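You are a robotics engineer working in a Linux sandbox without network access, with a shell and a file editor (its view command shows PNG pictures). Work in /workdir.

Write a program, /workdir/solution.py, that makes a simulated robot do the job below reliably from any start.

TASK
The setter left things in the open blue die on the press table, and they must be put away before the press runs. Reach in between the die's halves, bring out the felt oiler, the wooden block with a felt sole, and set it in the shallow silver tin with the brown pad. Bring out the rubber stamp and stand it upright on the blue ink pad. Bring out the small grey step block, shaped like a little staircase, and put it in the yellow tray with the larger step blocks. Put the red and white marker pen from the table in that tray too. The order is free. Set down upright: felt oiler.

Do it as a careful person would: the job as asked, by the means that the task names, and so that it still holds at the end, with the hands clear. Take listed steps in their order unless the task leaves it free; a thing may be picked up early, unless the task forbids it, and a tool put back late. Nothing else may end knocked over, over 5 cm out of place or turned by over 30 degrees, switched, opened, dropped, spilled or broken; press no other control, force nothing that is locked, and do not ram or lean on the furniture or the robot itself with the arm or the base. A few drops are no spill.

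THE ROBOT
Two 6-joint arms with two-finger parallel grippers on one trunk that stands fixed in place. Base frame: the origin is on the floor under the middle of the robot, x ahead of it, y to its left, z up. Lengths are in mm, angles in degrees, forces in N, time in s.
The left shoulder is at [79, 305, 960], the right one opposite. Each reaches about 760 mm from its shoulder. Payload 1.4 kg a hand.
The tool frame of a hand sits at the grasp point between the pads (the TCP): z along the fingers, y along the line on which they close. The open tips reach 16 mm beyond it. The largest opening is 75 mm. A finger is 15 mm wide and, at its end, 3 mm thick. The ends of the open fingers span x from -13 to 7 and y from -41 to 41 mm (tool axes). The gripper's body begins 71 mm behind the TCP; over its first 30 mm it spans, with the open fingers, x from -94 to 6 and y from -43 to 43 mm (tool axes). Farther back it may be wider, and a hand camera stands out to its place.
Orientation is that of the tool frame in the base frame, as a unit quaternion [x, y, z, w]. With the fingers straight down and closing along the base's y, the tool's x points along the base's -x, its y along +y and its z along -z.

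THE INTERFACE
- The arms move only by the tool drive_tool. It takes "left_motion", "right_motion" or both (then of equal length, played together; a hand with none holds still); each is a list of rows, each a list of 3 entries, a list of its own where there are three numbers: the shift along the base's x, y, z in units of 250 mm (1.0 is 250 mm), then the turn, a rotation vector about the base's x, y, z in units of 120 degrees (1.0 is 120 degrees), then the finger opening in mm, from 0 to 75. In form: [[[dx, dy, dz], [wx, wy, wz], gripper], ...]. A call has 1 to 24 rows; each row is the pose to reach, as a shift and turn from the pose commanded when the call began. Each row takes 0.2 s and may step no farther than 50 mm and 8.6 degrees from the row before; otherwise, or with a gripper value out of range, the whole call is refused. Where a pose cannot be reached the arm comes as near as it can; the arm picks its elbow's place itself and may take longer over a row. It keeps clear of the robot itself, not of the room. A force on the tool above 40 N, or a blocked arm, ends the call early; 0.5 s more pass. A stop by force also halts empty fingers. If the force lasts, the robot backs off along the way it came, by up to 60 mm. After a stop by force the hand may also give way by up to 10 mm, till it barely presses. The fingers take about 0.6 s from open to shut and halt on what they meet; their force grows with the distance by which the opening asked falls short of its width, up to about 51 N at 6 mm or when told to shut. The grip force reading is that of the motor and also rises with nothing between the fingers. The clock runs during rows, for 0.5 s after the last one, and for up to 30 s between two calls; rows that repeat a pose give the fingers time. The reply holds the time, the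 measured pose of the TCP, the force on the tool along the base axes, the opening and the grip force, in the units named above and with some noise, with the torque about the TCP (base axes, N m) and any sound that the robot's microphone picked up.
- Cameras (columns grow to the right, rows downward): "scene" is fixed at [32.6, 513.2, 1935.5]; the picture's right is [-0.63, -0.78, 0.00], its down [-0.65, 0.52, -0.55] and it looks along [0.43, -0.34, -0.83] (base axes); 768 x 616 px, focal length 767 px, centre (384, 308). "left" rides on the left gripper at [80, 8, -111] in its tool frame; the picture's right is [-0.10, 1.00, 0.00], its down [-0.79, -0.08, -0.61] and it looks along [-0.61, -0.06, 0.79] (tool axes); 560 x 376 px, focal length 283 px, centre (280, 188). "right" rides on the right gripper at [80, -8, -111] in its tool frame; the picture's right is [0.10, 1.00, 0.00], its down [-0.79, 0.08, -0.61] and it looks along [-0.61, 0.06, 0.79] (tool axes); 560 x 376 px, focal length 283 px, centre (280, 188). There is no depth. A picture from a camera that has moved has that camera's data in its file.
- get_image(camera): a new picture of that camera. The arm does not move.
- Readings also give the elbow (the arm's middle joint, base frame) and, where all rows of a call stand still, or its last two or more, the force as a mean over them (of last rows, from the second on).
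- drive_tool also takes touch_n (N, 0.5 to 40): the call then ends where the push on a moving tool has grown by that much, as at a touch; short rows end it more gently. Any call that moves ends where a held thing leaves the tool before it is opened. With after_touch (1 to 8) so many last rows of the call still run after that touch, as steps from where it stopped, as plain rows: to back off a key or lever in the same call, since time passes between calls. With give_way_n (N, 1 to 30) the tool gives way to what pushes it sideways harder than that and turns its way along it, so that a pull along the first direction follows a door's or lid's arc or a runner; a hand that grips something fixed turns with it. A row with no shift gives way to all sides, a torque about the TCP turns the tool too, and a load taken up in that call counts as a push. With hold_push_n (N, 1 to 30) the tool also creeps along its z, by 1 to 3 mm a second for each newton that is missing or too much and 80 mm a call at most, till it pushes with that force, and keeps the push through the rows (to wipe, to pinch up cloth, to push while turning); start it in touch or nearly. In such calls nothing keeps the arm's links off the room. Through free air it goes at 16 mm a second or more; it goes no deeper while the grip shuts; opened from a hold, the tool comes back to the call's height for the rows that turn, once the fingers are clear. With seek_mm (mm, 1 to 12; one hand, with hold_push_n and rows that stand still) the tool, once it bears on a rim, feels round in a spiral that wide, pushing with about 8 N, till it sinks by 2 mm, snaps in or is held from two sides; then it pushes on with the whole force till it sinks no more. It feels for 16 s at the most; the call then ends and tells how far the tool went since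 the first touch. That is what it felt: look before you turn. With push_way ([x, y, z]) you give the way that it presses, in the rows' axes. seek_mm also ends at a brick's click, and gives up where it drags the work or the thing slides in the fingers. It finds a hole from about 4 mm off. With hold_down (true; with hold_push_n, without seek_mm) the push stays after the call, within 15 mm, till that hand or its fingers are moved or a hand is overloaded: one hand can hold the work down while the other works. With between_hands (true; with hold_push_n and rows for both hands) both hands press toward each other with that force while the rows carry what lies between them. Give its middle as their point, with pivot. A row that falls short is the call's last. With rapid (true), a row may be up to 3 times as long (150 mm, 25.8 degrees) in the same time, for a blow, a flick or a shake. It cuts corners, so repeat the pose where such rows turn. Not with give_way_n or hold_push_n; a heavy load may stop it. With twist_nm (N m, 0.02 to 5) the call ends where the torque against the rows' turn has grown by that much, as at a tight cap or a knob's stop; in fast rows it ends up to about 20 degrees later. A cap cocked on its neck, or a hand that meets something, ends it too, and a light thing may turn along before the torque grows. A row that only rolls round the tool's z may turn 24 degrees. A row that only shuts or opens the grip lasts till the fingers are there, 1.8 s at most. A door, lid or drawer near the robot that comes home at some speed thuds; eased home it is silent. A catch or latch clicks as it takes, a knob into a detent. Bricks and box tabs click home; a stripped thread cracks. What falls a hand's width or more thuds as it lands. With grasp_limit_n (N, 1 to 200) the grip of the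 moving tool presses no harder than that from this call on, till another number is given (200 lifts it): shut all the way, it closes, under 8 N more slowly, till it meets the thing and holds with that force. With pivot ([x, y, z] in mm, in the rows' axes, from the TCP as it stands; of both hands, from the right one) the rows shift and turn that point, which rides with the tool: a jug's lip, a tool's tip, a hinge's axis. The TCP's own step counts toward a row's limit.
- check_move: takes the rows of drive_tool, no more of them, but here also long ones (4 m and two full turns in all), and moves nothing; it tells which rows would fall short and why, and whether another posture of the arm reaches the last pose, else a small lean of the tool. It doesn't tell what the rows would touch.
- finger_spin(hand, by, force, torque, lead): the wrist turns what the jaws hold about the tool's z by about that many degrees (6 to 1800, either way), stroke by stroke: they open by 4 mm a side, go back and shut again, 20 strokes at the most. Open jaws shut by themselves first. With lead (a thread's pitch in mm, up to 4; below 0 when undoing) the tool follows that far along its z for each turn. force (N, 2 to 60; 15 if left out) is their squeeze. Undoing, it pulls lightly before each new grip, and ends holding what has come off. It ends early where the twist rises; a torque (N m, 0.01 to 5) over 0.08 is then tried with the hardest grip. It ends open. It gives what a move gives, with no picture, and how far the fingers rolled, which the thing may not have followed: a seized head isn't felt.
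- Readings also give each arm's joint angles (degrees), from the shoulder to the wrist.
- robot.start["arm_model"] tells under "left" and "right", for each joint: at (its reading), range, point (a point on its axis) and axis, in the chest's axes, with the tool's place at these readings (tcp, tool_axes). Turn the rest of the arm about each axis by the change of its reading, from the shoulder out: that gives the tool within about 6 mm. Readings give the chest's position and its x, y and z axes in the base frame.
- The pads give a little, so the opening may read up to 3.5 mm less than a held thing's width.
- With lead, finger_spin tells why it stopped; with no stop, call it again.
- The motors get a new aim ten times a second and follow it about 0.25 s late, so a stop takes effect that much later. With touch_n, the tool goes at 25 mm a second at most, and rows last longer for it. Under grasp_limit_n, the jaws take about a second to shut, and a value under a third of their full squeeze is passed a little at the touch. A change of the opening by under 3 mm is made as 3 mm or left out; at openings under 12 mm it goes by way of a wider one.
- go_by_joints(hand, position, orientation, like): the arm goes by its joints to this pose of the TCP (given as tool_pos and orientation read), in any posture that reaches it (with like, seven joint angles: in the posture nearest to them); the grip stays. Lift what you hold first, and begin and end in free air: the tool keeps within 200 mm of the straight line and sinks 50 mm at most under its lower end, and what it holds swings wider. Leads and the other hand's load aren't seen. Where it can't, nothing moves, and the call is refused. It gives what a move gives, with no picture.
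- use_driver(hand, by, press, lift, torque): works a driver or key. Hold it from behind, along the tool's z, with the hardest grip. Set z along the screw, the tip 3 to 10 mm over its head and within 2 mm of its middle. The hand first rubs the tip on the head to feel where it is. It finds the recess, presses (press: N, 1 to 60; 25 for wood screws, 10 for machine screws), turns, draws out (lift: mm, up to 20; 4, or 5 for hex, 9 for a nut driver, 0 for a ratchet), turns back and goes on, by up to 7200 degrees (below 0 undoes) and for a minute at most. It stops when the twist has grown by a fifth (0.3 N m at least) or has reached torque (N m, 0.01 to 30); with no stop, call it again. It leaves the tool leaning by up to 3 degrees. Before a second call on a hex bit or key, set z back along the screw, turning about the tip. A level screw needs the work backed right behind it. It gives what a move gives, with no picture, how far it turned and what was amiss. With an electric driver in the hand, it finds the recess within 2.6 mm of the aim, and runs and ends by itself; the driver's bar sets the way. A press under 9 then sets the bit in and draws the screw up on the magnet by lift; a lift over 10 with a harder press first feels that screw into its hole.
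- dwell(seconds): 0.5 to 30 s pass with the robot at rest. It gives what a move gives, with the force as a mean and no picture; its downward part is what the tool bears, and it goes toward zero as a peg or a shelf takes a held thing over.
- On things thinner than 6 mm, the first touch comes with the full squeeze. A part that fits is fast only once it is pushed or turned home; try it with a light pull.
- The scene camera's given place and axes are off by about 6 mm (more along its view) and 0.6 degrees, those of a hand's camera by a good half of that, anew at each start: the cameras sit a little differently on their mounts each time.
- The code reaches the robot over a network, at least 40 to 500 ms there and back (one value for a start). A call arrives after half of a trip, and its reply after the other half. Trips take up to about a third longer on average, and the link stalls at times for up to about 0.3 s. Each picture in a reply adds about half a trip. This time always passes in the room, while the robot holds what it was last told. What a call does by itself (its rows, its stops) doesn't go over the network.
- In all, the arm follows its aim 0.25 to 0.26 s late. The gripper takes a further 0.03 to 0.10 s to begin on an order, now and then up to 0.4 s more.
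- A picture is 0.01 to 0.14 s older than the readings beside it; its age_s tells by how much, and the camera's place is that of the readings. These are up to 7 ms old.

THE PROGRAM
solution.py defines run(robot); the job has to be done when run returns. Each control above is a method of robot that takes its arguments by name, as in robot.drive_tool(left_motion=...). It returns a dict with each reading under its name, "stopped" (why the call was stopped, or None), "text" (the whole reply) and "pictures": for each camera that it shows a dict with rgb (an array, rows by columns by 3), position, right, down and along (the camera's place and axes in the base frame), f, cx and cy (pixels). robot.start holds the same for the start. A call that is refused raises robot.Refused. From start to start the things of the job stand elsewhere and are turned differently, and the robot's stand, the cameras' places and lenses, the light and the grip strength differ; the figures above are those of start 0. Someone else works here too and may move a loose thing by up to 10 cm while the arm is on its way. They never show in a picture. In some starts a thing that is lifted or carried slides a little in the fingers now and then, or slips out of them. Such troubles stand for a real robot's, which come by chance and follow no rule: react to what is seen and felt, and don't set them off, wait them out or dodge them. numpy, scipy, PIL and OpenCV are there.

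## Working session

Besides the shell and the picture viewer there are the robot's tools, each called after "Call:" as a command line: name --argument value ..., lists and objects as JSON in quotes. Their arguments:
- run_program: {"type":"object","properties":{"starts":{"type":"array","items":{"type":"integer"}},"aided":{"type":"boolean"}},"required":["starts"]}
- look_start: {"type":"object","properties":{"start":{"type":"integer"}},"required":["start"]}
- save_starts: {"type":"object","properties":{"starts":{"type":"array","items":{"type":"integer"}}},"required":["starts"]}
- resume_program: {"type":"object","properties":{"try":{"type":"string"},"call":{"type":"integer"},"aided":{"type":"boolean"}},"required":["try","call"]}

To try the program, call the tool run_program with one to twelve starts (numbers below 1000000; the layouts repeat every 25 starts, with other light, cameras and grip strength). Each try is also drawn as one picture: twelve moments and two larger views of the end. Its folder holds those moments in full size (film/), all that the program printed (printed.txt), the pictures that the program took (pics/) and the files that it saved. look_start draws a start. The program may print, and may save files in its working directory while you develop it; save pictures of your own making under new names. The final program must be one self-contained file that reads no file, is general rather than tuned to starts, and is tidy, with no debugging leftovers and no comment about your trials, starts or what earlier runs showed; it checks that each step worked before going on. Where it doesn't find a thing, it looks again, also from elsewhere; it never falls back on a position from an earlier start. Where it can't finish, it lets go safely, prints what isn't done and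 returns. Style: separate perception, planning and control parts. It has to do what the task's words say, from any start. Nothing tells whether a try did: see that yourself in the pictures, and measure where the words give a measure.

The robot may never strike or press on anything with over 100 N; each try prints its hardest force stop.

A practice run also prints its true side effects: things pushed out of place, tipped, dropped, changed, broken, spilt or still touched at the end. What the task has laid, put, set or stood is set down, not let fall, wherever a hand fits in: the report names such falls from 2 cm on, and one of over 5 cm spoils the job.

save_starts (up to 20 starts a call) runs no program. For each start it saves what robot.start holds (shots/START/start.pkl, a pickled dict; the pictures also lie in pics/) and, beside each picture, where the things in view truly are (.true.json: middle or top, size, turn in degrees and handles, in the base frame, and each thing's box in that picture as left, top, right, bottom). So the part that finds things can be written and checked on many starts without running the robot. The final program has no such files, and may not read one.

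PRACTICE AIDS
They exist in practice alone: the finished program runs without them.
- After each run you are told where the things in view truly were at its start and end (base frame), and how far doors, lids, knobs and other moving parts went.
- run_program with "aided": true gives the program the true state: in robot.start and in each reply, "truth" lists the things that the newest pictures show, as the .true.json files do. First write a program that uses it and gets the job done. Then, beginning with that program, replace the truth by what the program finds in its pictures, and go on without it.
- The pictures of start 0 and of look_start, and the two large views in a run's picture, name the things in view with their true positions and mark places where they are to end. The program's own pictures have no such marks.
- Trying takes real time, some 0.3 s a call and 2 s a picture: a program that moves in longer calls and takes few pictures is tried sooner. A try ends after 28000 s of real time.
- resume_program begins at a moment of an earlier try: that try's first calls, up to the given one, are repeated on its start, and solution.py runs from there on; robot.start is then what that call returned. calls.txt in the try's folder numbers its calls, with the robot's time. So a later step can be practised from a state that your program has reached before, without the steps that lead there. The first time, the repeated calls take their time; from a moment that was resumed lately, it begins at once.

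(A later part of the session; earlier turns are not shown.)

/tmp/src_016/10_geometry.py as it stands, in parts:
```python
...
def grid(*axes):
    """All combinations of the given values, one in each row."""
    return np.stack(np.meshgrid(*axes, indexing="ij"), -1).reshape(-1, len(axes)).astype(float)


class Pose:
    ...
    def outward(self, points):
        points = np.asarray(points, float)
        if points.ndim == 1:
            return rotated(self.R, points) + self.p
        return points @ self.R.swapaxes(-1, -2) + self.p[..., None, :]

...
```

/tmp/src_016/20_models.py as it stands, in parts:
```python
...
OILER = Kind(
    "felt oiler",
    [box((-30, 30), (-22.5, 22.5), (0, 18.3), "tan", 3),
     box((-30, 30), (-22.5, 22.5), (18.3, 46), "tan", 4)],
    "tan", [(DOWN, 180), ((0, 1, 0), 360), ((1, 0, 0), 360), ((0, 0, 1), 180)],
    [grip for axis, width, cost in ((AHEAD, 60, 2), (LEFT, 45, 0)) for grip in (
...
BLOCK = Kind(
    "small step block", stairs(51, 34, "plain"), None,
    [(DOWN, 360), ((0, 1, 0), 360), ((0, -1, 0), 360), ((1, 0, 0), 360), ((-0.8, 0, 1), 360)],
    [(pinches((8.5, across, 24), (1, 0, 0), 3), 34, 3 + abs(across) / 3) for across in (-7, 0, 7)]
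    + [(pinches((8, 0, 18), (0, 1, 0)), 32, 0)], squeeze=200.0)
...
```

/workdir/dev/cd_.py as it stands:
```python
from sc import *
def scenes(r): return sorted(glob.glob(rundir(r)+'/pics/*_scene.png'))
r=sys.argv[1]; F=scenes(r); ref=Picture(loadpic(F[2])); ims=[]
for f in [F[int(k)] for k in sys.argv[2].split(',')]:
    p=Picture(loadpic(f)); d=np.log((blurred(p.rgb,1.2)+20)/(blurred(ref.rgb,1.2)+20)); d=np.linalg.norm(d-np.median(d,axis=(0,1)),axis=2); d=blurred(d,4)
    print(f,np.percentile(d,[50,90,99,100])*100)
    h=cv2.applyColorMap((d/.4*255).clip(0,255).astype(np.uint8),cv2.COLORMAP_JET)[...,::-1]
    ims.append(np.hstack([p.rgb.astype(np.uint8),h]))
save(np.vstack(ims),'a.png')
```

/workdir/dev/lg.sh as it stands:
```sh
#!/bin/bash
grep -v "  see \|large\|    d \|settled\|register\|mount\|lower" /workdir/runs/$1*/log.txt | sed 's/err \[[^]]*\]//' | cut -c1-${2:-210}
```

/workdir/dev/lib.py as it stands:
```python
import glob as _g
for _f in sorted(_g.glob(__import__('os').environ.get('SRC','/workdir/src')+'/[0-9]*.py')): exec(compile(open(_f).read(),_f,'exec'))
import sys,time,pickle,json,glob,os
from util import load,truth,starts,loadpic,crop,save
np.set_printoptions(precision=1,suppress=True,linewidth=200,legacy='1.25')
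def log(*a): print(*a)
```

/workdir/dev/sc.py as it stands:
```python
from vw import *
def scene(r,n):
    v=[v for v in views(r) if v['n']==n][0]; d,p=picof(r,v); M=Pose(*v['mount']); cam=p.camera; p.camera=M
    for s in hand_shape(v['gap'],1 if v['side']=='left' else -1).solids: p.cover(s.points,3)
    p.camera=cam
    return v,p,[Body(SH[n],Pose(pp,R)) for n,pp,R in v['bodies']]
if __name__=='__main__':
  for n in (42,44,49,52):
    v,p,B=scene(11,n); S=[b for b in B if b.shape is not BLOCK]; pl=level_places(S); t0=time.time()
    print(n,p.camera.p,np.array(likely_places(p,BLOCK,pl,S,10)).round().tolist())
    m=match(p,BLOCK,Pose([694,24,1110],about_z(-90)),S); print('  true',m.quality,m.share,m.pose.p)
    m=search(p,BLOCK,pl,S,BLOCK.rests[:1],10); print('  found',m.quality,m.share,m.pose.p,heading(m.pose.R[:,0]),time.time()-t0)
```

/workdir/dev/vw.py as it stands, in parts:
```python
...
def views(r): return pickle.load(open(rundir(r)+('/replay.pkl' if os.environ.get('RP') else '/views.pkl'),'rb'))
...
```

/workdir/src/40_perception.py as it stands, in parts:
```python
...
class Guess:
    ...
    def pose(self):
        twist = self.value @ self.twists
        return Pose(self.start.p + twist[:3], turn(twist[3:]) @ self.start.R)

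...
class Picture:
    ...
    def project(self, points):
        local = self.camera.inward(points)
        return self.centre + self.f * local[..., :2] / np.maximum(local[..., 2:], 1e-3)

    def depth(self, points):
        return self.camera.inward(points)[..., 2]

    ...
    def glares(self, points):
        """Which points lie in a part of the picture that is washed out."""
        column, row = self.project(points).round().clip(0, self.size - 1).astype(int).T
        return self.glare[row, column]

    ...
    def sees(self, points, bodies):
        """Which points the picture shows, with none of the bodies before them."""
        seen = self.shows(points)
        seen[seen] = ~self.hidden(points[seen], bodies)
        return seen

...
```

View /workdir/runs/018_start8/film.png

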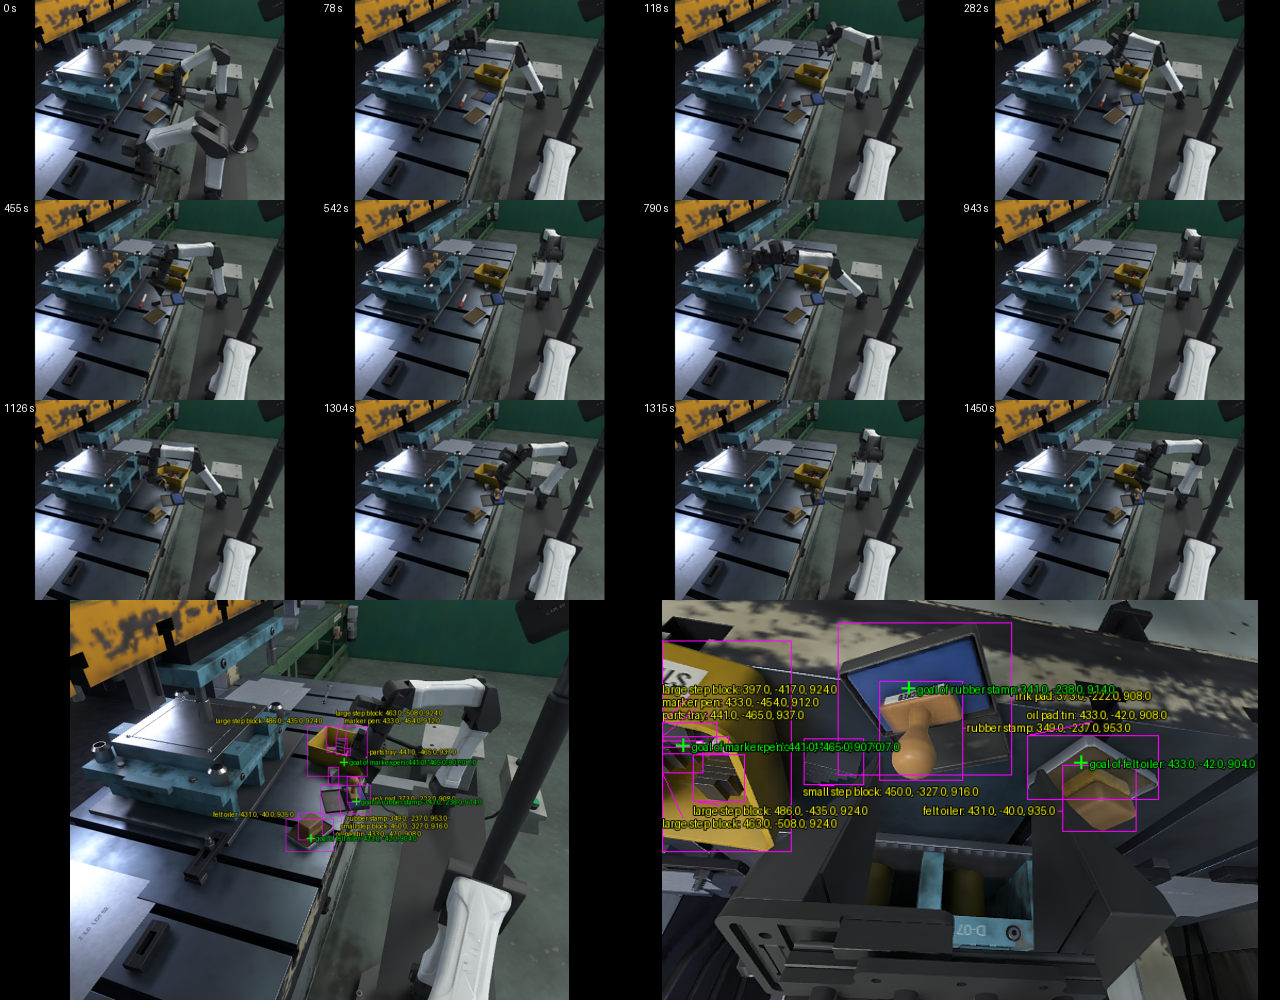

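```bash
cd /workdir; bash dev/lg.sh 018_start17 190 | tail -n +7 | grep -v "placing\|  miss" | cut -c1-170 | head -135
```

```text
[11 43s]   view left True  [('oiler', [23.0, 3.0, 0.0]), ('block', [12.0, -0.0, 0.0])]
[11 43s] PLAN small step block 0 left 43.0 [385.1 -51.8 918.9] [ 26.9  45.8  46.8   0.7 116.1   1.5] [ 47.8  36.5  67.   50.1  84.2 -11.4]
[15 66s]   view left True  [('oiler', [15.0, 4.0, 0.0]), ('block', [14.0, 1.0, 0.0])]
[17 70s]   view left True  [('block', [14.0, 1.0, 0.0])]
[23 81s]   grip small step block tool [ 696.4   61.  1136. ] true (array([ 690.,   70., 1127.]), -90.0, 0) force [ 2.7 -1.2  2.7]
[24 82s]   gap 42.2 34
[28 89s] DROP small step block 3 14 [ 549.4   20.7 1168.6]
[29 97s] SETBACK the small step block slipped out of the fingers
[35 110s]   spot [ 632.7   48.7 1108.3] 0.59
[38 121s]   view left True  [('block', [11.0, 1.0, 0.0])]
[38 121s] PLAN small step block 0 right 25.6 [355.5 -92.6 920.8] [ 37.1  35.2  68.4 -13.6 112.7   0. ] [ 37.6  25.8  84.2  61.9  84.  -36.4]
[43 151s]   view right True  [('oiler', [14.0, 3.0, 0.0]), ('block', [10.0, 2.0, 0.0])]
[46 156s]   view right True  [('oiler', [16.0, 6.0, 0.0]), ('block', [12.0, 2.0, 0.0])]
[50 164s]   grip small step block tool [ 620.4   42.1 1132.6] true (array([ 605.,   49., 1125.]), -75.0, 0) force [-6.  -3.6 -1.8]
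[51 165s]   gap 33.7 34
[60 179s] DROP small step block 9 16 [ 511.6   -8.4 1100.1]
[61 189s] SETBACK the small step block slipped out of the fingers
[70 213s]   view right True  [('tray', [11.0, 7.0, 2.0]), ('pad', [12.0, 5.0, -1.0]), ('pen', [11.0, 2.0, 1.0])]
[75 231s]   view left True  [('tray', [10.0, 5.0, 2.0]), ('pen', [12.0, 1.0, 1.0]), ('oiler', [9.0, -1.0, 0.0])]
[77 261s]   view left True  [('tray', [12.0, 4.0, 2.0])]
[79 264s]   view left True  [('tray', [12.0, 3.0, 2.0]), ('pen', [10.0, 2.0, 1.0])]
[84 301s]   view right True  [('tray', [11.0, 6.0, 2.0]), ('oiler', [-9.0, -21.0, 0.0])]
[86 306s]   view right True  [('tray', [9.0, 10.0, 2.0]), ('pad', [11.0, 4.0, -1.0]), ('tin', [13.0, 5.0, 1.0]), ('pen', [11.0, 2.0, 1.0])]
[86 306s] SETBACK the small step block is nowhere to be seen
[93 339s]   view right True  [('tray', [11.0, 9.0, 2.0]), ('pad', [13.0, 9.0, -1.0]), ('pen', [12.0, 2.0, 1.0])]
[98 358s]   view left True  [('tray', [10.0, 5.0, 2.0]), ('pen', [11.0, 0.0, 1.0]), ('oiler', [7.0, -1.0, 0.0])]
[100 384s]   view left True  [('tray', [11.0, 4.0, 2.0])]
[102 388s]   view left True  [('tray', [7.0, 2.0, 2.0]), ('pen', [10.0, -0.0, 1.0])]
[107 425s]   view right True  [('tray', [11.0, 5.0, 2.0]), ('oiler', [-9.0, -22.0, 0.0])]
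[109 429s]   view right True  [('tray', [10.0, 10.0, 2.0]), ('pad', [13.0, 4.0, -1.0]), ('pen', [13.0, 2.0, 1.0])]
[109 429s] SETBACK the small step block is nowhere to be seen
[109 429s] RESULT small step block False
[109 429s] PLAN marker pen 0 left 16.1 [393.7 -75.9 906. ] [ 10.7  32.6  78.2  41.7 109.5  61. ] [ 48.5  34.3  75.   39.7 102.7  48.3]
[114 467s]   view left True  [('tin', [13.0, 4.0, 1.0]), ('pen', [12.0, 2.0, 1.0])]
[116 470s]   view left True  [('tin', [11.0, 4.0, 1.0]), ('pen', [11.0, 2.0, 1.0])]
[124 485s]   grip marker pen tool [538.9 237.6 930.9] true (array([534., 241., 909.]), -127.0, 0) force [ 1.2 -1.4  1.2]
[125 487s]   gap 0.0 18
[125 487s] SETBACK the fingers missed the marker pen
[128 493s] PLAN marker pen 0 left 15.9 [397.7 -76.  906. ] [ 10.7  32.6  78.6  41.5 109.7  61.4] [ 47.9  35.   74.3  39.7 102.4  47.8]
[130 503s]   view left True  [('tin', [11.0, 4.0, 1.0]), ('pen', [11.0, 2.0, 2.0])]
[132 507s]   view left True  [('tin', [10.0, 4.0, 1.0]), ('pen', [10.0, 1.0, 2.0])]
[139 519s]   grip marker pen tool [533.5 241.  921.2] true (array([532., 244., 908.]), -126.0, 36) force [ 0.4 -2.9  8. ]
[140 522s]   gap 15.5 18
[145 540s]   grip 0.77 0.87 1 [-0.5 -0.5  1.3] [0.5 0.  0.9]
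[145 540s]   view left True  [('tray', [8.0, 9.0, 2.0])]
[152 563s]   release marker pen tool [398.7 -84.6 952.6] true (array([403., -92., 944.]), 180.0, 21) force [-3.5  3.8 14.2]
[153 564s]   ! stopped in row 1 (left hand): the force on the tool passed its limit at 40 N (the readings are from after the stop); the commanded pose is now the measured
[153 564s] SETBACK the left arm was stopped (stopped in row 1 (left hand): the force on the tool passed its limit at 40 N (the readings are from after the stop); the comm
[155 568s] RESULT marker pen True
[155 568s] PLAN felt oiler 1 left 30.7 [364.3 606.4 900. ] [ 7.5 32.3 60.3  7.5 99.2  1.6] [-60.8  15.5 133.9 -39.   30.  -17.8]
[157 576s]   view left True  [('oiler', [19.0, 1.0, 0.0])]
[157 576s] SETBACK the felt oiler lies otherwise than was planned for
[157 576s] PLAN felt oiler 1 left 34.6 [364.3 606.4 900. ] [ 0.5 38.6 52.8  6.2 80.  -1.3] [-61.3  17.3 135.9 -47.5  28.8 -13.9]
[159 580s]   view left True  [('oiler', [18.0, -1.0, 0.0])]
[161 584s]   view left True  [('oiler', [17.0, 0.0, 0.0])]
[163 589s]   grip felt oiler tool [ 699.   282.1 1141.5] true (array([ 687.,  280., 1133.]), -90.0, 0) force [-6.1  0.5 -1.8]
[164 591s]   gap 59.9 60
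[168 597s]   ! stopped in row 1 (left hand): the held thing left the tool; the commanded pose is now the measured one None []
[168 597s] SETBACK the left arm was stopped (stopped in row 1 (left hand): the held thing left the tool; the commanded pose is now the measured one)
[172 608s] PLAN felt oiler 1 left 33.2 [364.3 606.4 900. ] [ 0.5 35.9 57.2  4.4 80.4 -1.3] [-61.4  17.3 135.9 -47.5  28.8 -13.9]
[175 620s]   view left True  [('oiler', [13.0, 3.0, 0.0])]
[177 623s]   view left True  [('oiler', [15.0, 2.0, 0.0])]
[179 628s]   grip felt oiler tool [ 694.6  283.3 1144.6] true (array([ 685.,  279., 1133.]), -99.0, 0) force [-5.5  1.4 -2.4]
[180 629s]   gap 59.2 60
[186 638s] DROP felt oiler 12 18 [ 466.9  489.3 1179.2]
[187 647s] SETBACK the felt oiler slipped out of the fingers
[192 658s] SETBACK no grip brings the felt oiler to the oil tin
[193 658s] PLAN felt oiler 0 left 8.8 [402.9 356.  911.5] [-21.   40.6  64.2  42.9  75.7 -21.3] [ -7.7  -0.4 117.5  28.1  85.4  -6.6]
[195 697s]   view left True  [('oiler', [15.0, 3.0, 1.0])]
[197 699s]   view left True  [('oiler', [14.0, 3.0, 1.0])]
[199 704s]   grip felt oiler tool [552.1 481.5 928.6] true (array([537., 479., 922.]), -92.0, 90) force [-1.3  0.1 -0.9]
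[200 706s]   gap 59.2 60
[205 715s]   grip 0.8 0.95 10 [-29.1  -0.4  -0.9] [  0.2 -81.1  -0.2]
[205 715s]   view left True  [('pad', [14.0, 4.0, -1.0]), ('tin', [13.0, 4.0, 1.0])]
[209 728s]   grip 0.89 0.98 1 [-0.7  0.1  0.2] [-0.  -1.2 -0.2]
[209 728s]   view left True  [('tin', [11.0, 5.0, 1.0])]
[212 740s]   grip 0.89 0.99 1 [ 0.8 -0.  -0.7] [0.1 1.1 0.3]
[212 740s]   view left True  [('tray', [15.0, -4.0, 2.0]), ('tin', [11.0, 2.0, 1.0])]
[221 756s]   release felt oiler tool [507.7 408.7 932.4] true (array([494., 405., 927.]), -120.0, 80) force [-0.6  0.   5.7]
[224 762s] PLAN felt oiler 1 left 33.1 [364.3 606.4 900. ] [-20.7  24.2  94.6  29.4  56.3 -41.9] [-61.9  26.1 102.8  39.1  46.3 107.1]
[226 766s]   view left True  [('tray', [14.0, -2.0, 2.0]), ('pad', [12.0, 2.0, -1.0]), ('tin', [12.0, 3.0, 1.0]), ('oiler', [13.0, 3.0, 0.0])]
[228 769s]   view left True  [('tray', [14.0, 3.0, 2.0]), ('tin', [15.0, 4.0, 1.0]), ('oiler', [17.0, 3.0, 0.0])]
[232 777s]   grip felt oiler tool [501.4 412.7 920.7] true (array([490., 406., 922.]), -120.0, 90) force [0.2 1.  1.7]
[233 780s]   gap 59.6 60
[240 803s]   grip 0.94 0.9 1 [ 0.7 -0.3  0.1] [-0.3  0.7 -0.3]
[240 803s]   view left True  [('tin', [16.0, 2.0, 1.0])]
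[244 812s] SETBACK something is in the way of the felt oiler
[252 840s]   grip 0.88 0.9 1 [0.7 0.  2.7] [-0.2 -1.1 -0. ]
[252 840s]   view left True  [('tin', [11.0, 5.0, 1.0])]
[257 850s]   release felt oiler tool [402.7 356.9 945.3] true (array([389., 352., 936.]), 164.0, 178) force [-1.6 -0.4  7.9]
[261 856s]   view left True  [('tin', [12.0, 4.0, 1.0]), ('oiler', [11.0, 6.0, -0.0])]
[261 856s] RESULT felt oiler True
[264 866s]   view left True  [('stamp', [18.0, 2.0, -0.0])]
[264 866s] PLAN rubber stamp 1 left 28.4 [379.5 621.2 900. ] [ 13.8  42.7  41.8  10.7 102.1   1.1] [-50.9   9.1 144.5 -58.2  68.4  -2. ]
[267 873s]   view left False  [('stamp', [17.0, 3.0, -0.0])]
[269 877s]   view left False  [('stamp', [18.0, 2.0, -0.0])]
[275 888s]   grip rubber stamp tool [ 704.7  181.8 1171.3] true (array([ 690.,  180., 1149.]), -90.0, 0) force [ 2.  -0.3  1. ]
[276 890s]   gap 30.0 32
[280 896s] DROP rubber stamp 8 22 [ 592.4  343.3 1282.4]
[281 903s] SETBACK the rubber stamp slipped out of the fingers
[286 914s] PLAN rubber stamp 0 left 16.3 [411.4 173.4 914. ] [-18.9 -17.2 149.6  -3.5 118.1  38.9] [  39.3   12.   105.8   51.5  123.5 -108.8]
[289 925s]   view left True  [('oiler', [15.0, 7.0, -0.0]), ('stamp', [11.0, 5.0, 0.0])]
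[292 928s]   view left True  [('oiler', [16.0, 10.0, -0.0]), ('stamp', [10.0, 5.0, 0.0])]
[295 935s]   grip rubber stamp tool [329.5 463.7 915.5] true (array([329., 475., 916.]), -26.0, 89) force [-0.3 -0.2 -0.9]
[296 938s]   gap 29.2 32
[304 961s]   grip 0.71 0.78 10 [2.3 0.7 1.6] [ 0.8  3.7 -2.8]
[304 961s]   view left True  [('tin', [11.0, 5.0, 1.0]), ('oiler', [10.0, 7.0, -0.0])]
[307 978s]   grip 0.57 0.82 10 [ 2.3 -0.1 -0.7] [-0.1  1.1 -1.3]
[307 978s]   view left True  [('tray', [5.0, 0.0, 2.0]), ('pad', [8.0, 3.0, -1.0]), ('tin', [10.0, 5.0, 1.0])]
[313 1002s]   release rubber stamp tool [415.5 171.7 976.5] true (array([403., 172., 960.]), 120.0, 15) force [0.5 0.  6. ]
[318 1008s]   view left True  [('pad', [8.0, 5.0, -1.0]), ('tin', [10.0, 5.0, 1.0]), ('oiler', [10.0, 7.0, -0.0]), ('stamp', [8.0, 5.0, -0.0])]
[318 1008s] RESULT rubber stamp True
[324 1024s]   spot [439.4 -58.4 905. ] 1.15
[324 1024s]   spot [355.5 -45.6 905. ] 0.59
[324 1024s]   spot [436.9 354.6 911.5] 0.27
[324 1024s]   spot [579.3 241.5 900. ] 0.21
[327 1037s]   view right True  [('tray', [9.0, 3.0, 2.0]), ('pad', [13.0, 1.0, -1.0]), ('tin', [21.0, 5.0, 1.0]), ('pen', [8.0, 3.0, 1.0]), ('oiler', [21.0, 8.0, -0.0]), 
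[329 1066s]   view right True  [('tray', [11.0, 5.0, 2.0]), ('pad', [16.0, 2.0, -1.0]), ('tin', [22.0, 5.0, 1.0]), ('pen', [8.0, 5.0, 1.0]), ('oiler', [21.0, 7.0, -0.0]),
[331 1077s]   view right True  [('tray', [8.0, 7.0, 2.0]), ('pad', [14.0, 5.0, -1.0]), ('tin', [19.0, 8.0, 1.0]), ('pen', [8.0, 7.0, 1.0])]
[333 1105s]   view right True  [('tray', [7.0, 5.0, 2.0]), ('tin', [16.0, 8.0, 1.0]), ('pen', [5.0, 6.0, 1.0]), ('oiler', [16.0, 9.0, -0.0]), ('stamp', [13.0, 7.0, -0.0])
[335 1124s]   view right True  [('tray', [9.0, 8.0, 2.0]), ('pad', [8.0, 3.0, -1.0]), ('pen', [6.0, 9.0, 1.0]), ('stamp', [11.0, 7.0, -0.0])]
[337 1147s]   view right True  [('tin', [11.0, 4.0, 1.0]), ('oiler', [11.0, 11.0, -0.0]), ('stamp', [9.0, 5.0, -0.0])]
[339 1165s]   view right True  [('tin', [11.0, 5.0, 1.0]), ('oiler', [11.0, 11.0, -0.0]), ('stamp', [9.0, 6.0, -0.0])]
[342 1178s]   view right True  [('tin', [12.0, 4.0, 1.0]), ('oiler', [12.0, 10.0, -0.0]), ('stamp', [10.0, 6.0, -0.0])]
[344 1201s]   view right True  [('tray', [10.0, 8.0, 2.0]), ('stamp', [9.0, 7.0, -0.0])]
[349 1230s]   view left True  [('tray', [13.0, 5.0, 2.0])]
[351 1262s]   view left True  [('tray', [13.0, -0.0, 2.0]), ('pen', [10.0, 5.0, 1.0])]
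[353 1265s]   view left True  [('tray', [13.0, 4.0, 2.0]), ('pen', [9.0, 6.0, 1.0])]
[358 1304s]   view right True  [('tray', [11.0, 4.0, 2.0]), ('pen', [6.0, 3.0, 1.0])]
[360 1308s]   view right True  [('tray', [11.0, 9.0, 2.0]), ('pad', [9.0, 3.0, -1.0]), ('tin', [15.0, 10.0, 1.0]), ('oiler', [14.0, 10.0, -0.0]), ('stamp', [13.0, 7.0, -0
[360 1308s] SETBACK the small step block is nowhere to be seen
[364 1336s]   spot [437.1 343.1 911.5] 0.28
[364 1336s]   spot [579.3 241.5 900. ] 0.21
[364 1336s]   spot [542.7 194.  900. ] 0.15
[364 1336s]   spot [ 672.1  113.2 1110. ] 0.15
```

```bash
cd /workdir/dev; export OMP_NUM_THREADS=1 OPENBLAS_NUM_THREADS=1; grep -n "^\[4[0-9] \|^\[7[0-5] " ../runs/018_start8/log.txt | grep "see\|miss" | cut -c1-120; python vw.py 18:8 46,48,73,94,240,242 2 1.3 0
```

```text
73:[42 122s]   see yellow tray 0.98 1.0
74:[42 122s]   miss ink pad 0.19 1.0
75:[42 122s]   see ink pad 0.92 1.0
76:[42 122s]   see oil tin 0.97 1.0
77:[42 122s]   see marker pen 0.99 1.0
78:[42 122s]   see felt oiler 0.84 1.0
87:[46 133s]   see ink pad 0.99 0.21
88:[46 133s]   see oil tin 0.99 1.0
89:[46 133s]   see marker pen 0.99 0.92
90:[46 133s]   miss small step block 0.0 0.0
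91:[46 133s]   see small step block 0.62 1.0
96:[48 166s]   see ink pad 0.97 0.69
97:[48 166s]   see oil tin 1.02 0.83
98:[48 166s]   see marker pen 0.99 0.62
99:[48 166s]   miss small step block 0.0 0.0
100:[48 166s]   see small step block 0.54 1.0
191:[73 424s]   see ink pad 1.0 0.19
192:[73 424s]   see oil tin 1.01 1.0
193:[73 424s]   see marker pen 0.99 0.95
194:[73 424s]   miss small step block 0.0 0.0
195:[73 424s]   see small step block 0.65 1.0
200:[75 455s]   see ink pad 0.98 0.19
201:[75 455s]   see oil tin 1.02 0.95
202:[75 455s]   see marker pen 1.0 0.83
203:[75 455s]   see small step block 0.75 1.0
```

View /workdir/dev/a.png

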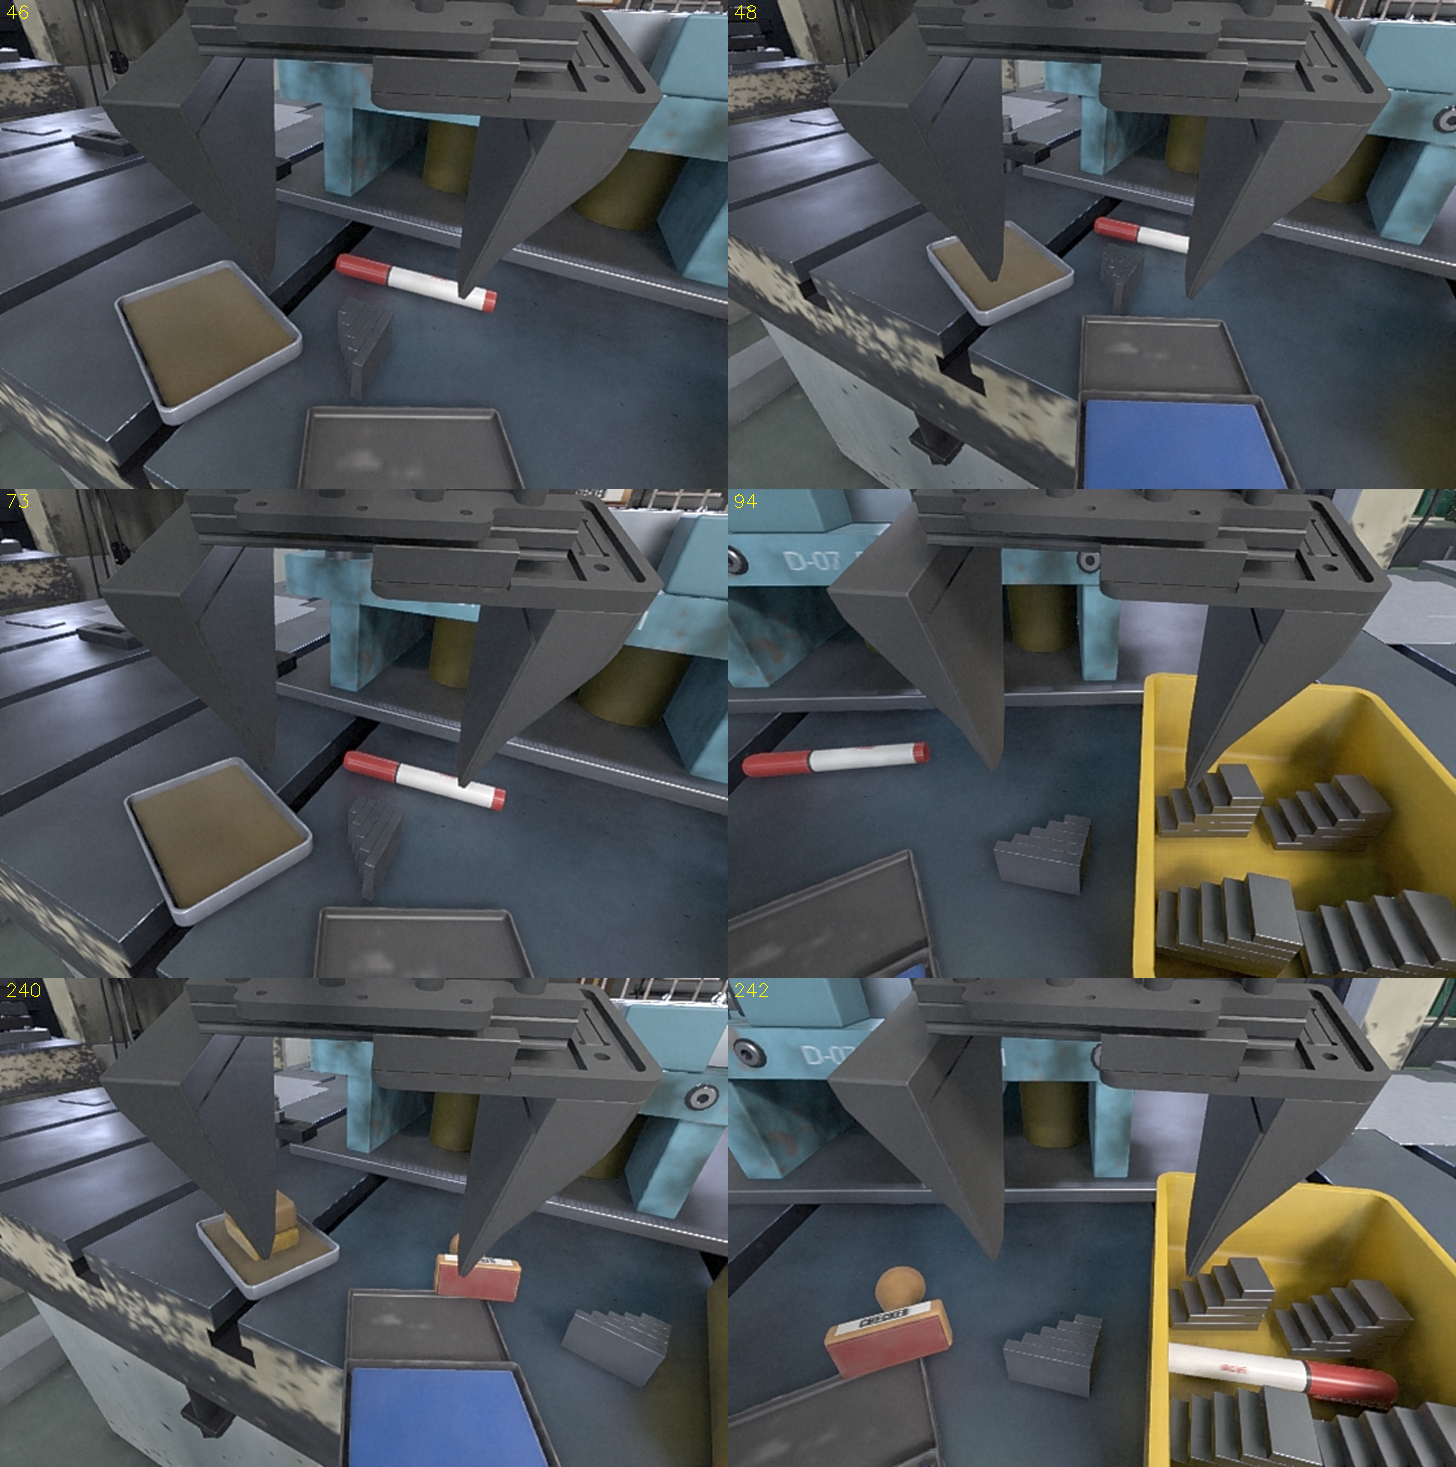

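```bash
cd /workdir/dev; export OMP_NUM_THREADS=1 OPENBLAS_NUM_THREADS=1; python vw.py 18:17 70,145,195,226,240,261 2 1.3 0; sed -n '/^\[16[1-9] /p;/^\[17[0-1] /p;/^\[1[12][0-9] .*\(lower\| d \)/p' ../runs/018_start17/log.txt | cut -c1-200
```

```text
[110 455s]     d r 21 [ 442.5 -345.2 1018.7] 15 F [ 1.6  0.3 -0.8] gap 74.7 
[111 460s]     d r 21 [ 103.7 -546.2 1012.4] 5 F [ 1.7 -1.9  0.3] gap 74.7 
[112 464s]     d l 14 [ 369.7  471.5 1039.6] 13 F [-4.  -1.8 -1.8] gap 37.7 
[113 467s]     d l 14 [ 490.1  220.4 1040.1] 20 F [-5.7  1.2 -3.3] gap 37.7 
[115 470s]     d l 8 [511.2 220.4 995.7] 33 F [ 5.  -0.1  2.3] gap 37.7 
[117 473s]     d l 6 [521.2 228.5 973.4] 34 F [0.8 0.  2. ] gap 37.7 
[118 475s]     d l 4 [520.  231.1 965.4] 33 F [-1.2 -0.7  1.5] gap 37.7 
[119 477s]     d l 6 [535.3 236.2 935.9] 34 F [-1.  -0.9  2.4] gap 37.7 
[120 478s]     d l 4 [532.2 237.4 928.6] 33 F [ 2.5 -1.1  1.4] gap 37.7 
[121 480s]     d l 4 [532.5 237.3 928.3] 33 F [ 1.7 -0.8 -0.3] gap 37.7 
[122 481s]     d l 4 [531.9 237.4 930.1] 33 F [ 2.9 -1.7 -1.1] gap 37.7 
[123 483s]     d l 4 [531.7 237.  932.2] 33 F [ 0.3  0.3 -1.2] gap 37.7 
[124 485s]     d l 5 [538.9 237.6 930.9] 34 F [ 1.2 -1.4  1.2] gap 37.7 
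[124 485s]   lower 7.3 [ 1.2 -1.4  1.2]
[125 487s]     d l 3 [541.4 238.1 934.1] 35 F [0.7 0.1 1.3] gap 0.0 
[126 489s]     d l 3 [543.  237.5 935.6] 36 F [ 0.8 -0.8  2.2] gap 30.0 
[127 491s]     d l 9 [507.1 224.9 992.2] 33 F [-0.1  0.9 -2. ] gap 30.0 
[128 493s]     d l 3 [506.9 225.1 995.7] 34 F [-1.   0.7 -1.4] gap 75.0 
[129 503s]     d l 7 [ 492.1  214.9 1045. ] 21 F [-10.6   1.9  -7.5] gap 37.0 
[161 584s]   register 0.6 293 [-0.2  0.  -0.   0.1  0.  -0.1  0.5 -0.2 -0.2]
[161 584s]   see felt oiler 0.83 1.0
[161 584s]   view left True err [  0.7   1.5  -2.8  -4.4  -0.4   1.  -19.9  15.4  -1.2] [('oiler', [17.0, 0.0, 0.0])]
[162 587s]     d l 6 [ 666.3  283.8 1163.5] 80 F [-5.   1.7 -1.9] gap 75.0 
[162 587s]   settled [ 0.3  0.4 -1.3] [-0.1  0.   0.2]
[163 589s]     d l 6 [ 699.   282.1 1141.5] 82 F [-6.1  0.5 -1.8] gap 75.0 
[163 589s]   settled [ 0.2 -1.2  2.2] [ 0.  -0.3 -0.1]
[163 589s]   grip felt oiler tool [ 699.   282.1 1141.5] true (array([ 687.,  280., 1133.]), -90.0, 0) force [-6.1  0.5 -1.8]
[164 591s]     d l 3 [ 699.9  281.5 1144.3] 83 F [-5.3  1.  -0.3] gap 59.9 
[164 591s]   gap 59.9 60
[165 592s]     d l 6 [ 699.4  281.4 1148.1] 84 F [ 5.3  0.9 -0.2] gap 59.9 held [  2.6  -3.5 -16.5] z 1136.0 (-91.0, 1)
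[166 594s]     d l 5 [ 696.2  282.7 1153.4] 84 F [ 1.4 -0.6 -1.4] gap 59.9 held [  3.   -4.8 -16.1] z 1141.0 (-91.0, 1)
[167 596s]     d l 5 [ 694.4  282.7 1164.1] 84 F [-1.1 -0.1 -2.4] gap 59.9 held [  2.6  -4.9 -16.4] z 1152.0 (-91.0, 1)
[168 597s]     d l 8 [ 694.1  283.8 1169.4] 85 F [8.7 0.1 3.2] gap 32.9 held [ 26.4  -5.5 -10.9] z 1133.0 (-99.0, 0)
[168 597s]   ! stopped in row 1 (left hand): the held thing left the tool; the commanded pose is now the measured one None []
[168 597s] SETBACK the left arm was stopped (stopped in row 1 (left hand): the held thing left the tool; the commanded pose is now the measured one)
[169 599s]     d l 8 [ 639.   286.  1195.6] 85 F [5.2 0.4 1.4] gap 0.0 held [47.3 -2.6 46.4] z 1133.0 (-99.0, 0)
[170 604s]     d l 18 [ 404.9  521.  1069.7] 45 F [ 3.4 -0.3  1.5] gap 0.0 
[171 608s]     d l 18 [ 101.1  546.5 1015.3] 5 F [ 0.6 -3.3 -2.2] gap 0.0 
```

View /workdir/dev/a.png

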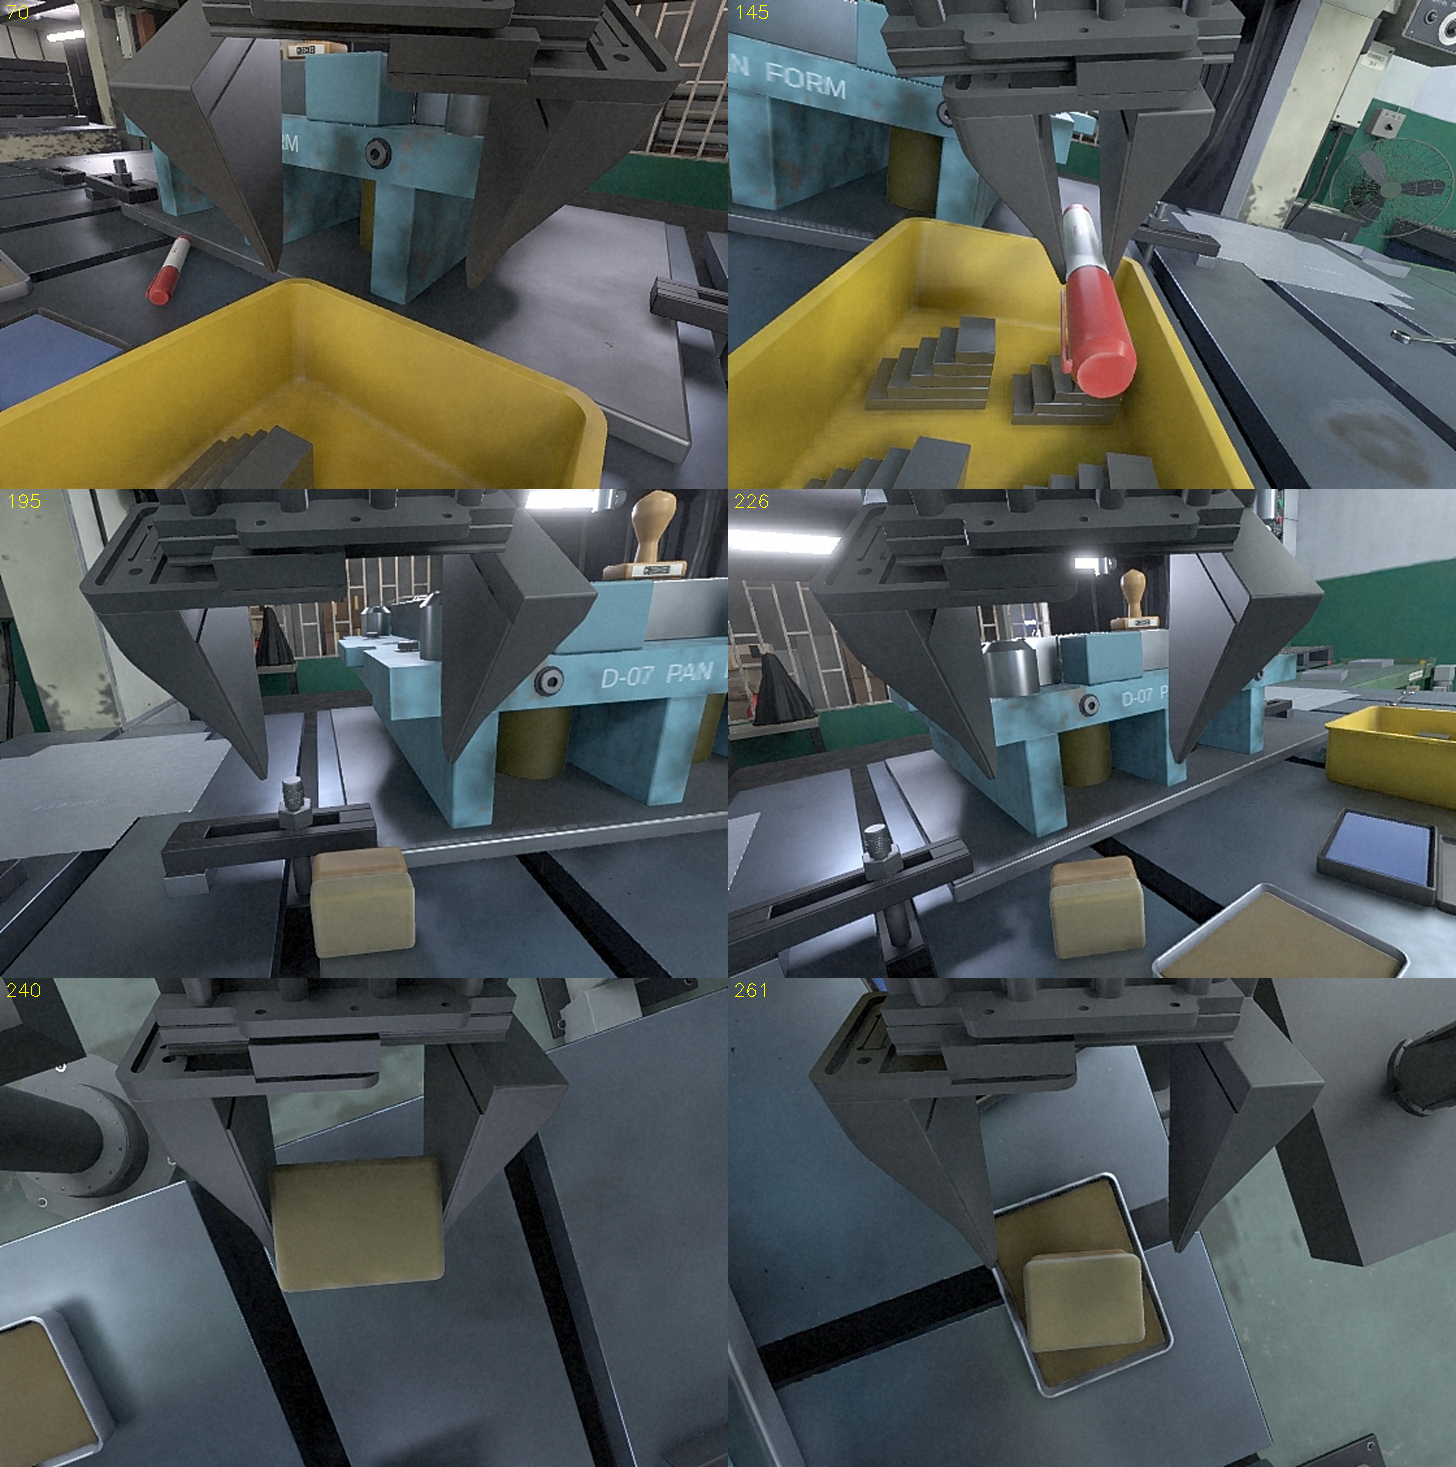

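```bash
cd /workdir/dev; export OMP_NUM_THREADS=1 OPENBLAS_NUM_THREADS=1; ls ../runs/018_start17/pics | grep scene.png | tr '\n' ' '; python cd_.py 18:17 6; grep -o "small step block[^;]*" ../runs/018_start17/log.txt | tail -0; python - <<'E'
from sc import *
V=views('18:17')
for v in V:
    t=v['truth'].get(BLOCK.name)
    if t is not None and 40<v['n']<120: print(v['n'],t)
print(V[-1]['truth'][BLOCK.name])
E
```

```text
000_scene.png 009_scene.png 010_scene.png 044_scene.png 045_scene.png 084_scene.png 085_scene.png 113_scene.png 114_scene.png 205_scene.png 226_scene.png 227_scene.png 248_scene.png 277_scene.png 324_scene.png 362_scene.png 363_scene.png 364_scene.png 407_scene.png 408_scene.png /workdir/runs/018_start17/pics/085_scene.png [  2.4   4.8  68.4 201.3]
43 (array([ 605.,   49., 1125.]), -75.0, 0)
46 (array([ 605.,   49., 1125.]), -75.0, 0)
70 (array([528., -41., 915.]), 90.0, 90)
75 (array([528., -41., 915.]), 90.0, 90)
77 (array([528., -41., 915.]), 90.0, 90)
79 (array([528., -41., 915.]), 90.0, 90)
84 (array([528., -41., 915.]), 90.0, 90)
86 (array([528., -41., 915.]), 90.0, 90)
93 (array([528., -41., 915.]), 90.0, 90)
98 (array([528., -41., 915.]), 90.0, 90)
100 (array([528., -41., 915.]), 90.0, 90)
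102 (array([528., -41., 915.]), 90.0, 90)
107 (array([528., -41., 915.]), 90.0, 90)
109 (array([528., -41., 915.]), 90.0, 90)
114 (array([528., -41., 915.]), 90.0, 90)
116 (array([528., -41., 915.]), 90.0, 90)
(array([528., -41., 915.]), 90.0, 90)
```

View /workdir/dev/a.png

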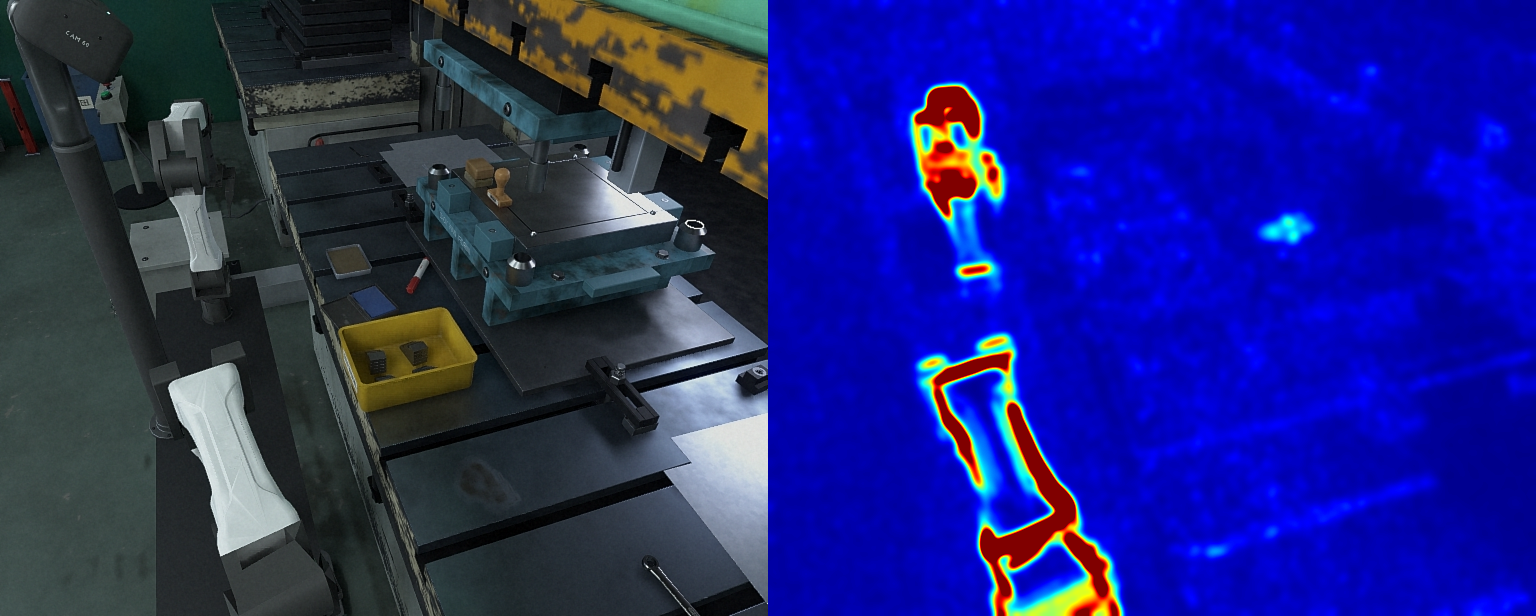

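```bash
cd /workdir/dev; export OMP_NUM_THREADS=1 OPENBLAS_NUM_THREADS=1; cat > hue.py <<'E'
from sc import *
def faces():
    g=grid(*[np.linspace(-1,1,9)]*3); g=g[(np.abs(g)==1).sum(1)==1]
    return g*(30,22.5,23)+(0,0,23)
P=faces()
for r in ('13:0','13:7','15:2','15:11','15:15','15:18','16:3','16:20','16:21','16:36','16:8','16:17','18:8'):
    row=[]
    for v in views(r):
        if OILER.name not in v['seen']: continue
        v,p,B=scene(r,v['n']); b=[x for x in B if x.shape is OILER][0]
        if p.depth(b.middle)>330: continue
        pts=b.pose.outward(P); ok=p.sees(pts,B)&~p.glares(pts)
        c,rw=p.project(pts).round().clip(0,p.size-1).astype(int).T; t=p.tones[rw,c]
        h=np.degrees(np.arctan2(t[:,2],t[:,1])); s=np.hypot(t[:,1],t[:,2])/1.5
        f=ok&(P[:,2]<15); w=ok&(P[:,2]>22)&(P[:,2]<45); top=ok&(P[:,2]>45)
        row.append('/'.join(f'{np.median(h[m]):.0f}' if m.sum()>4 else '-' for m in (f,w,top)))
    print(r,' '.join(row))
E
timeout 500 python hue.py
```

```text
13:0 84/68/35 76/65/52 82/68/38 81/70/- 78/68/66 76/68/63 77/67/66 75/67/66
13:7 80/68/62 79/67/- 74/67/66 75/67/65 75/65/62 73/67/68
15:2 30/59/37 76/59/67 76/64/69 75/62/68 75/61/- 72/56/- 77/66/64 78/67/60 67/64/65 68/64/65 74/67/65 -/67/65
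15:11 72/65/- 79/60/67
15:15 72/66/- 78/68/69 78/65/- 78/66/63 77/66/63 73/67/65 72/66/64 74/67/66 73/66/66
15:18 73/64/- 72/65/- 72/63/- 65/57/- 76/66/30 76/68/69 76/61/- 73/44/- 72/65/62 78/67/63 72/67/66 71/67/64 73/67/66 69/66/66 71/66/66
16:3 78/64/37 81/67/57 75/59/63 81/63/44 75/64/43 80/64/45 82/66/52 76/60/63 82/65/47 82/66/48 75/65/- 75/59/- 80/67/63 79/69/65 65/63/65 67/65/65 74/68/66 74/67/65 75/66/65 74/67/67 74/67/66
16:20 73/65/44 74/58/66 75/65/59 75/66/59 69/64/65 71/65/65 75/65/65 73/66/66 74/67/66
16:21 76/66/70 74/60/- 81/69/65 82/68/- 73/68/66 75/68/66 75/67/65
16:36 81/67/58 77/69/62 82/69/- 73/67/66 73/67/66 74/67/66 74/67/67 71/66/65 73/67/67
16:8 74/61/66 74/47/- 74/63/54 75/61/- 72/66/65 73/67/65 74/66/64
16:17 19/66/46 76/61/- 79/67/58 79/66/63 76/68/64 75/67/60 76/67/66 74/68/67 74/67/67 69/66/65 70/66/66 53/64/66 72/67/66 71/66/66 70/66/66 54/64/66
18:8 73/63/54 75/60/66 75/62/- 73/57/61 74/63/53 75/62/- 72/67/65 72/66/65 76/67/65 73/66/66 72/67/67 75/67/65 74/67/65 74/66/- 74/67/66 75/66/-
```

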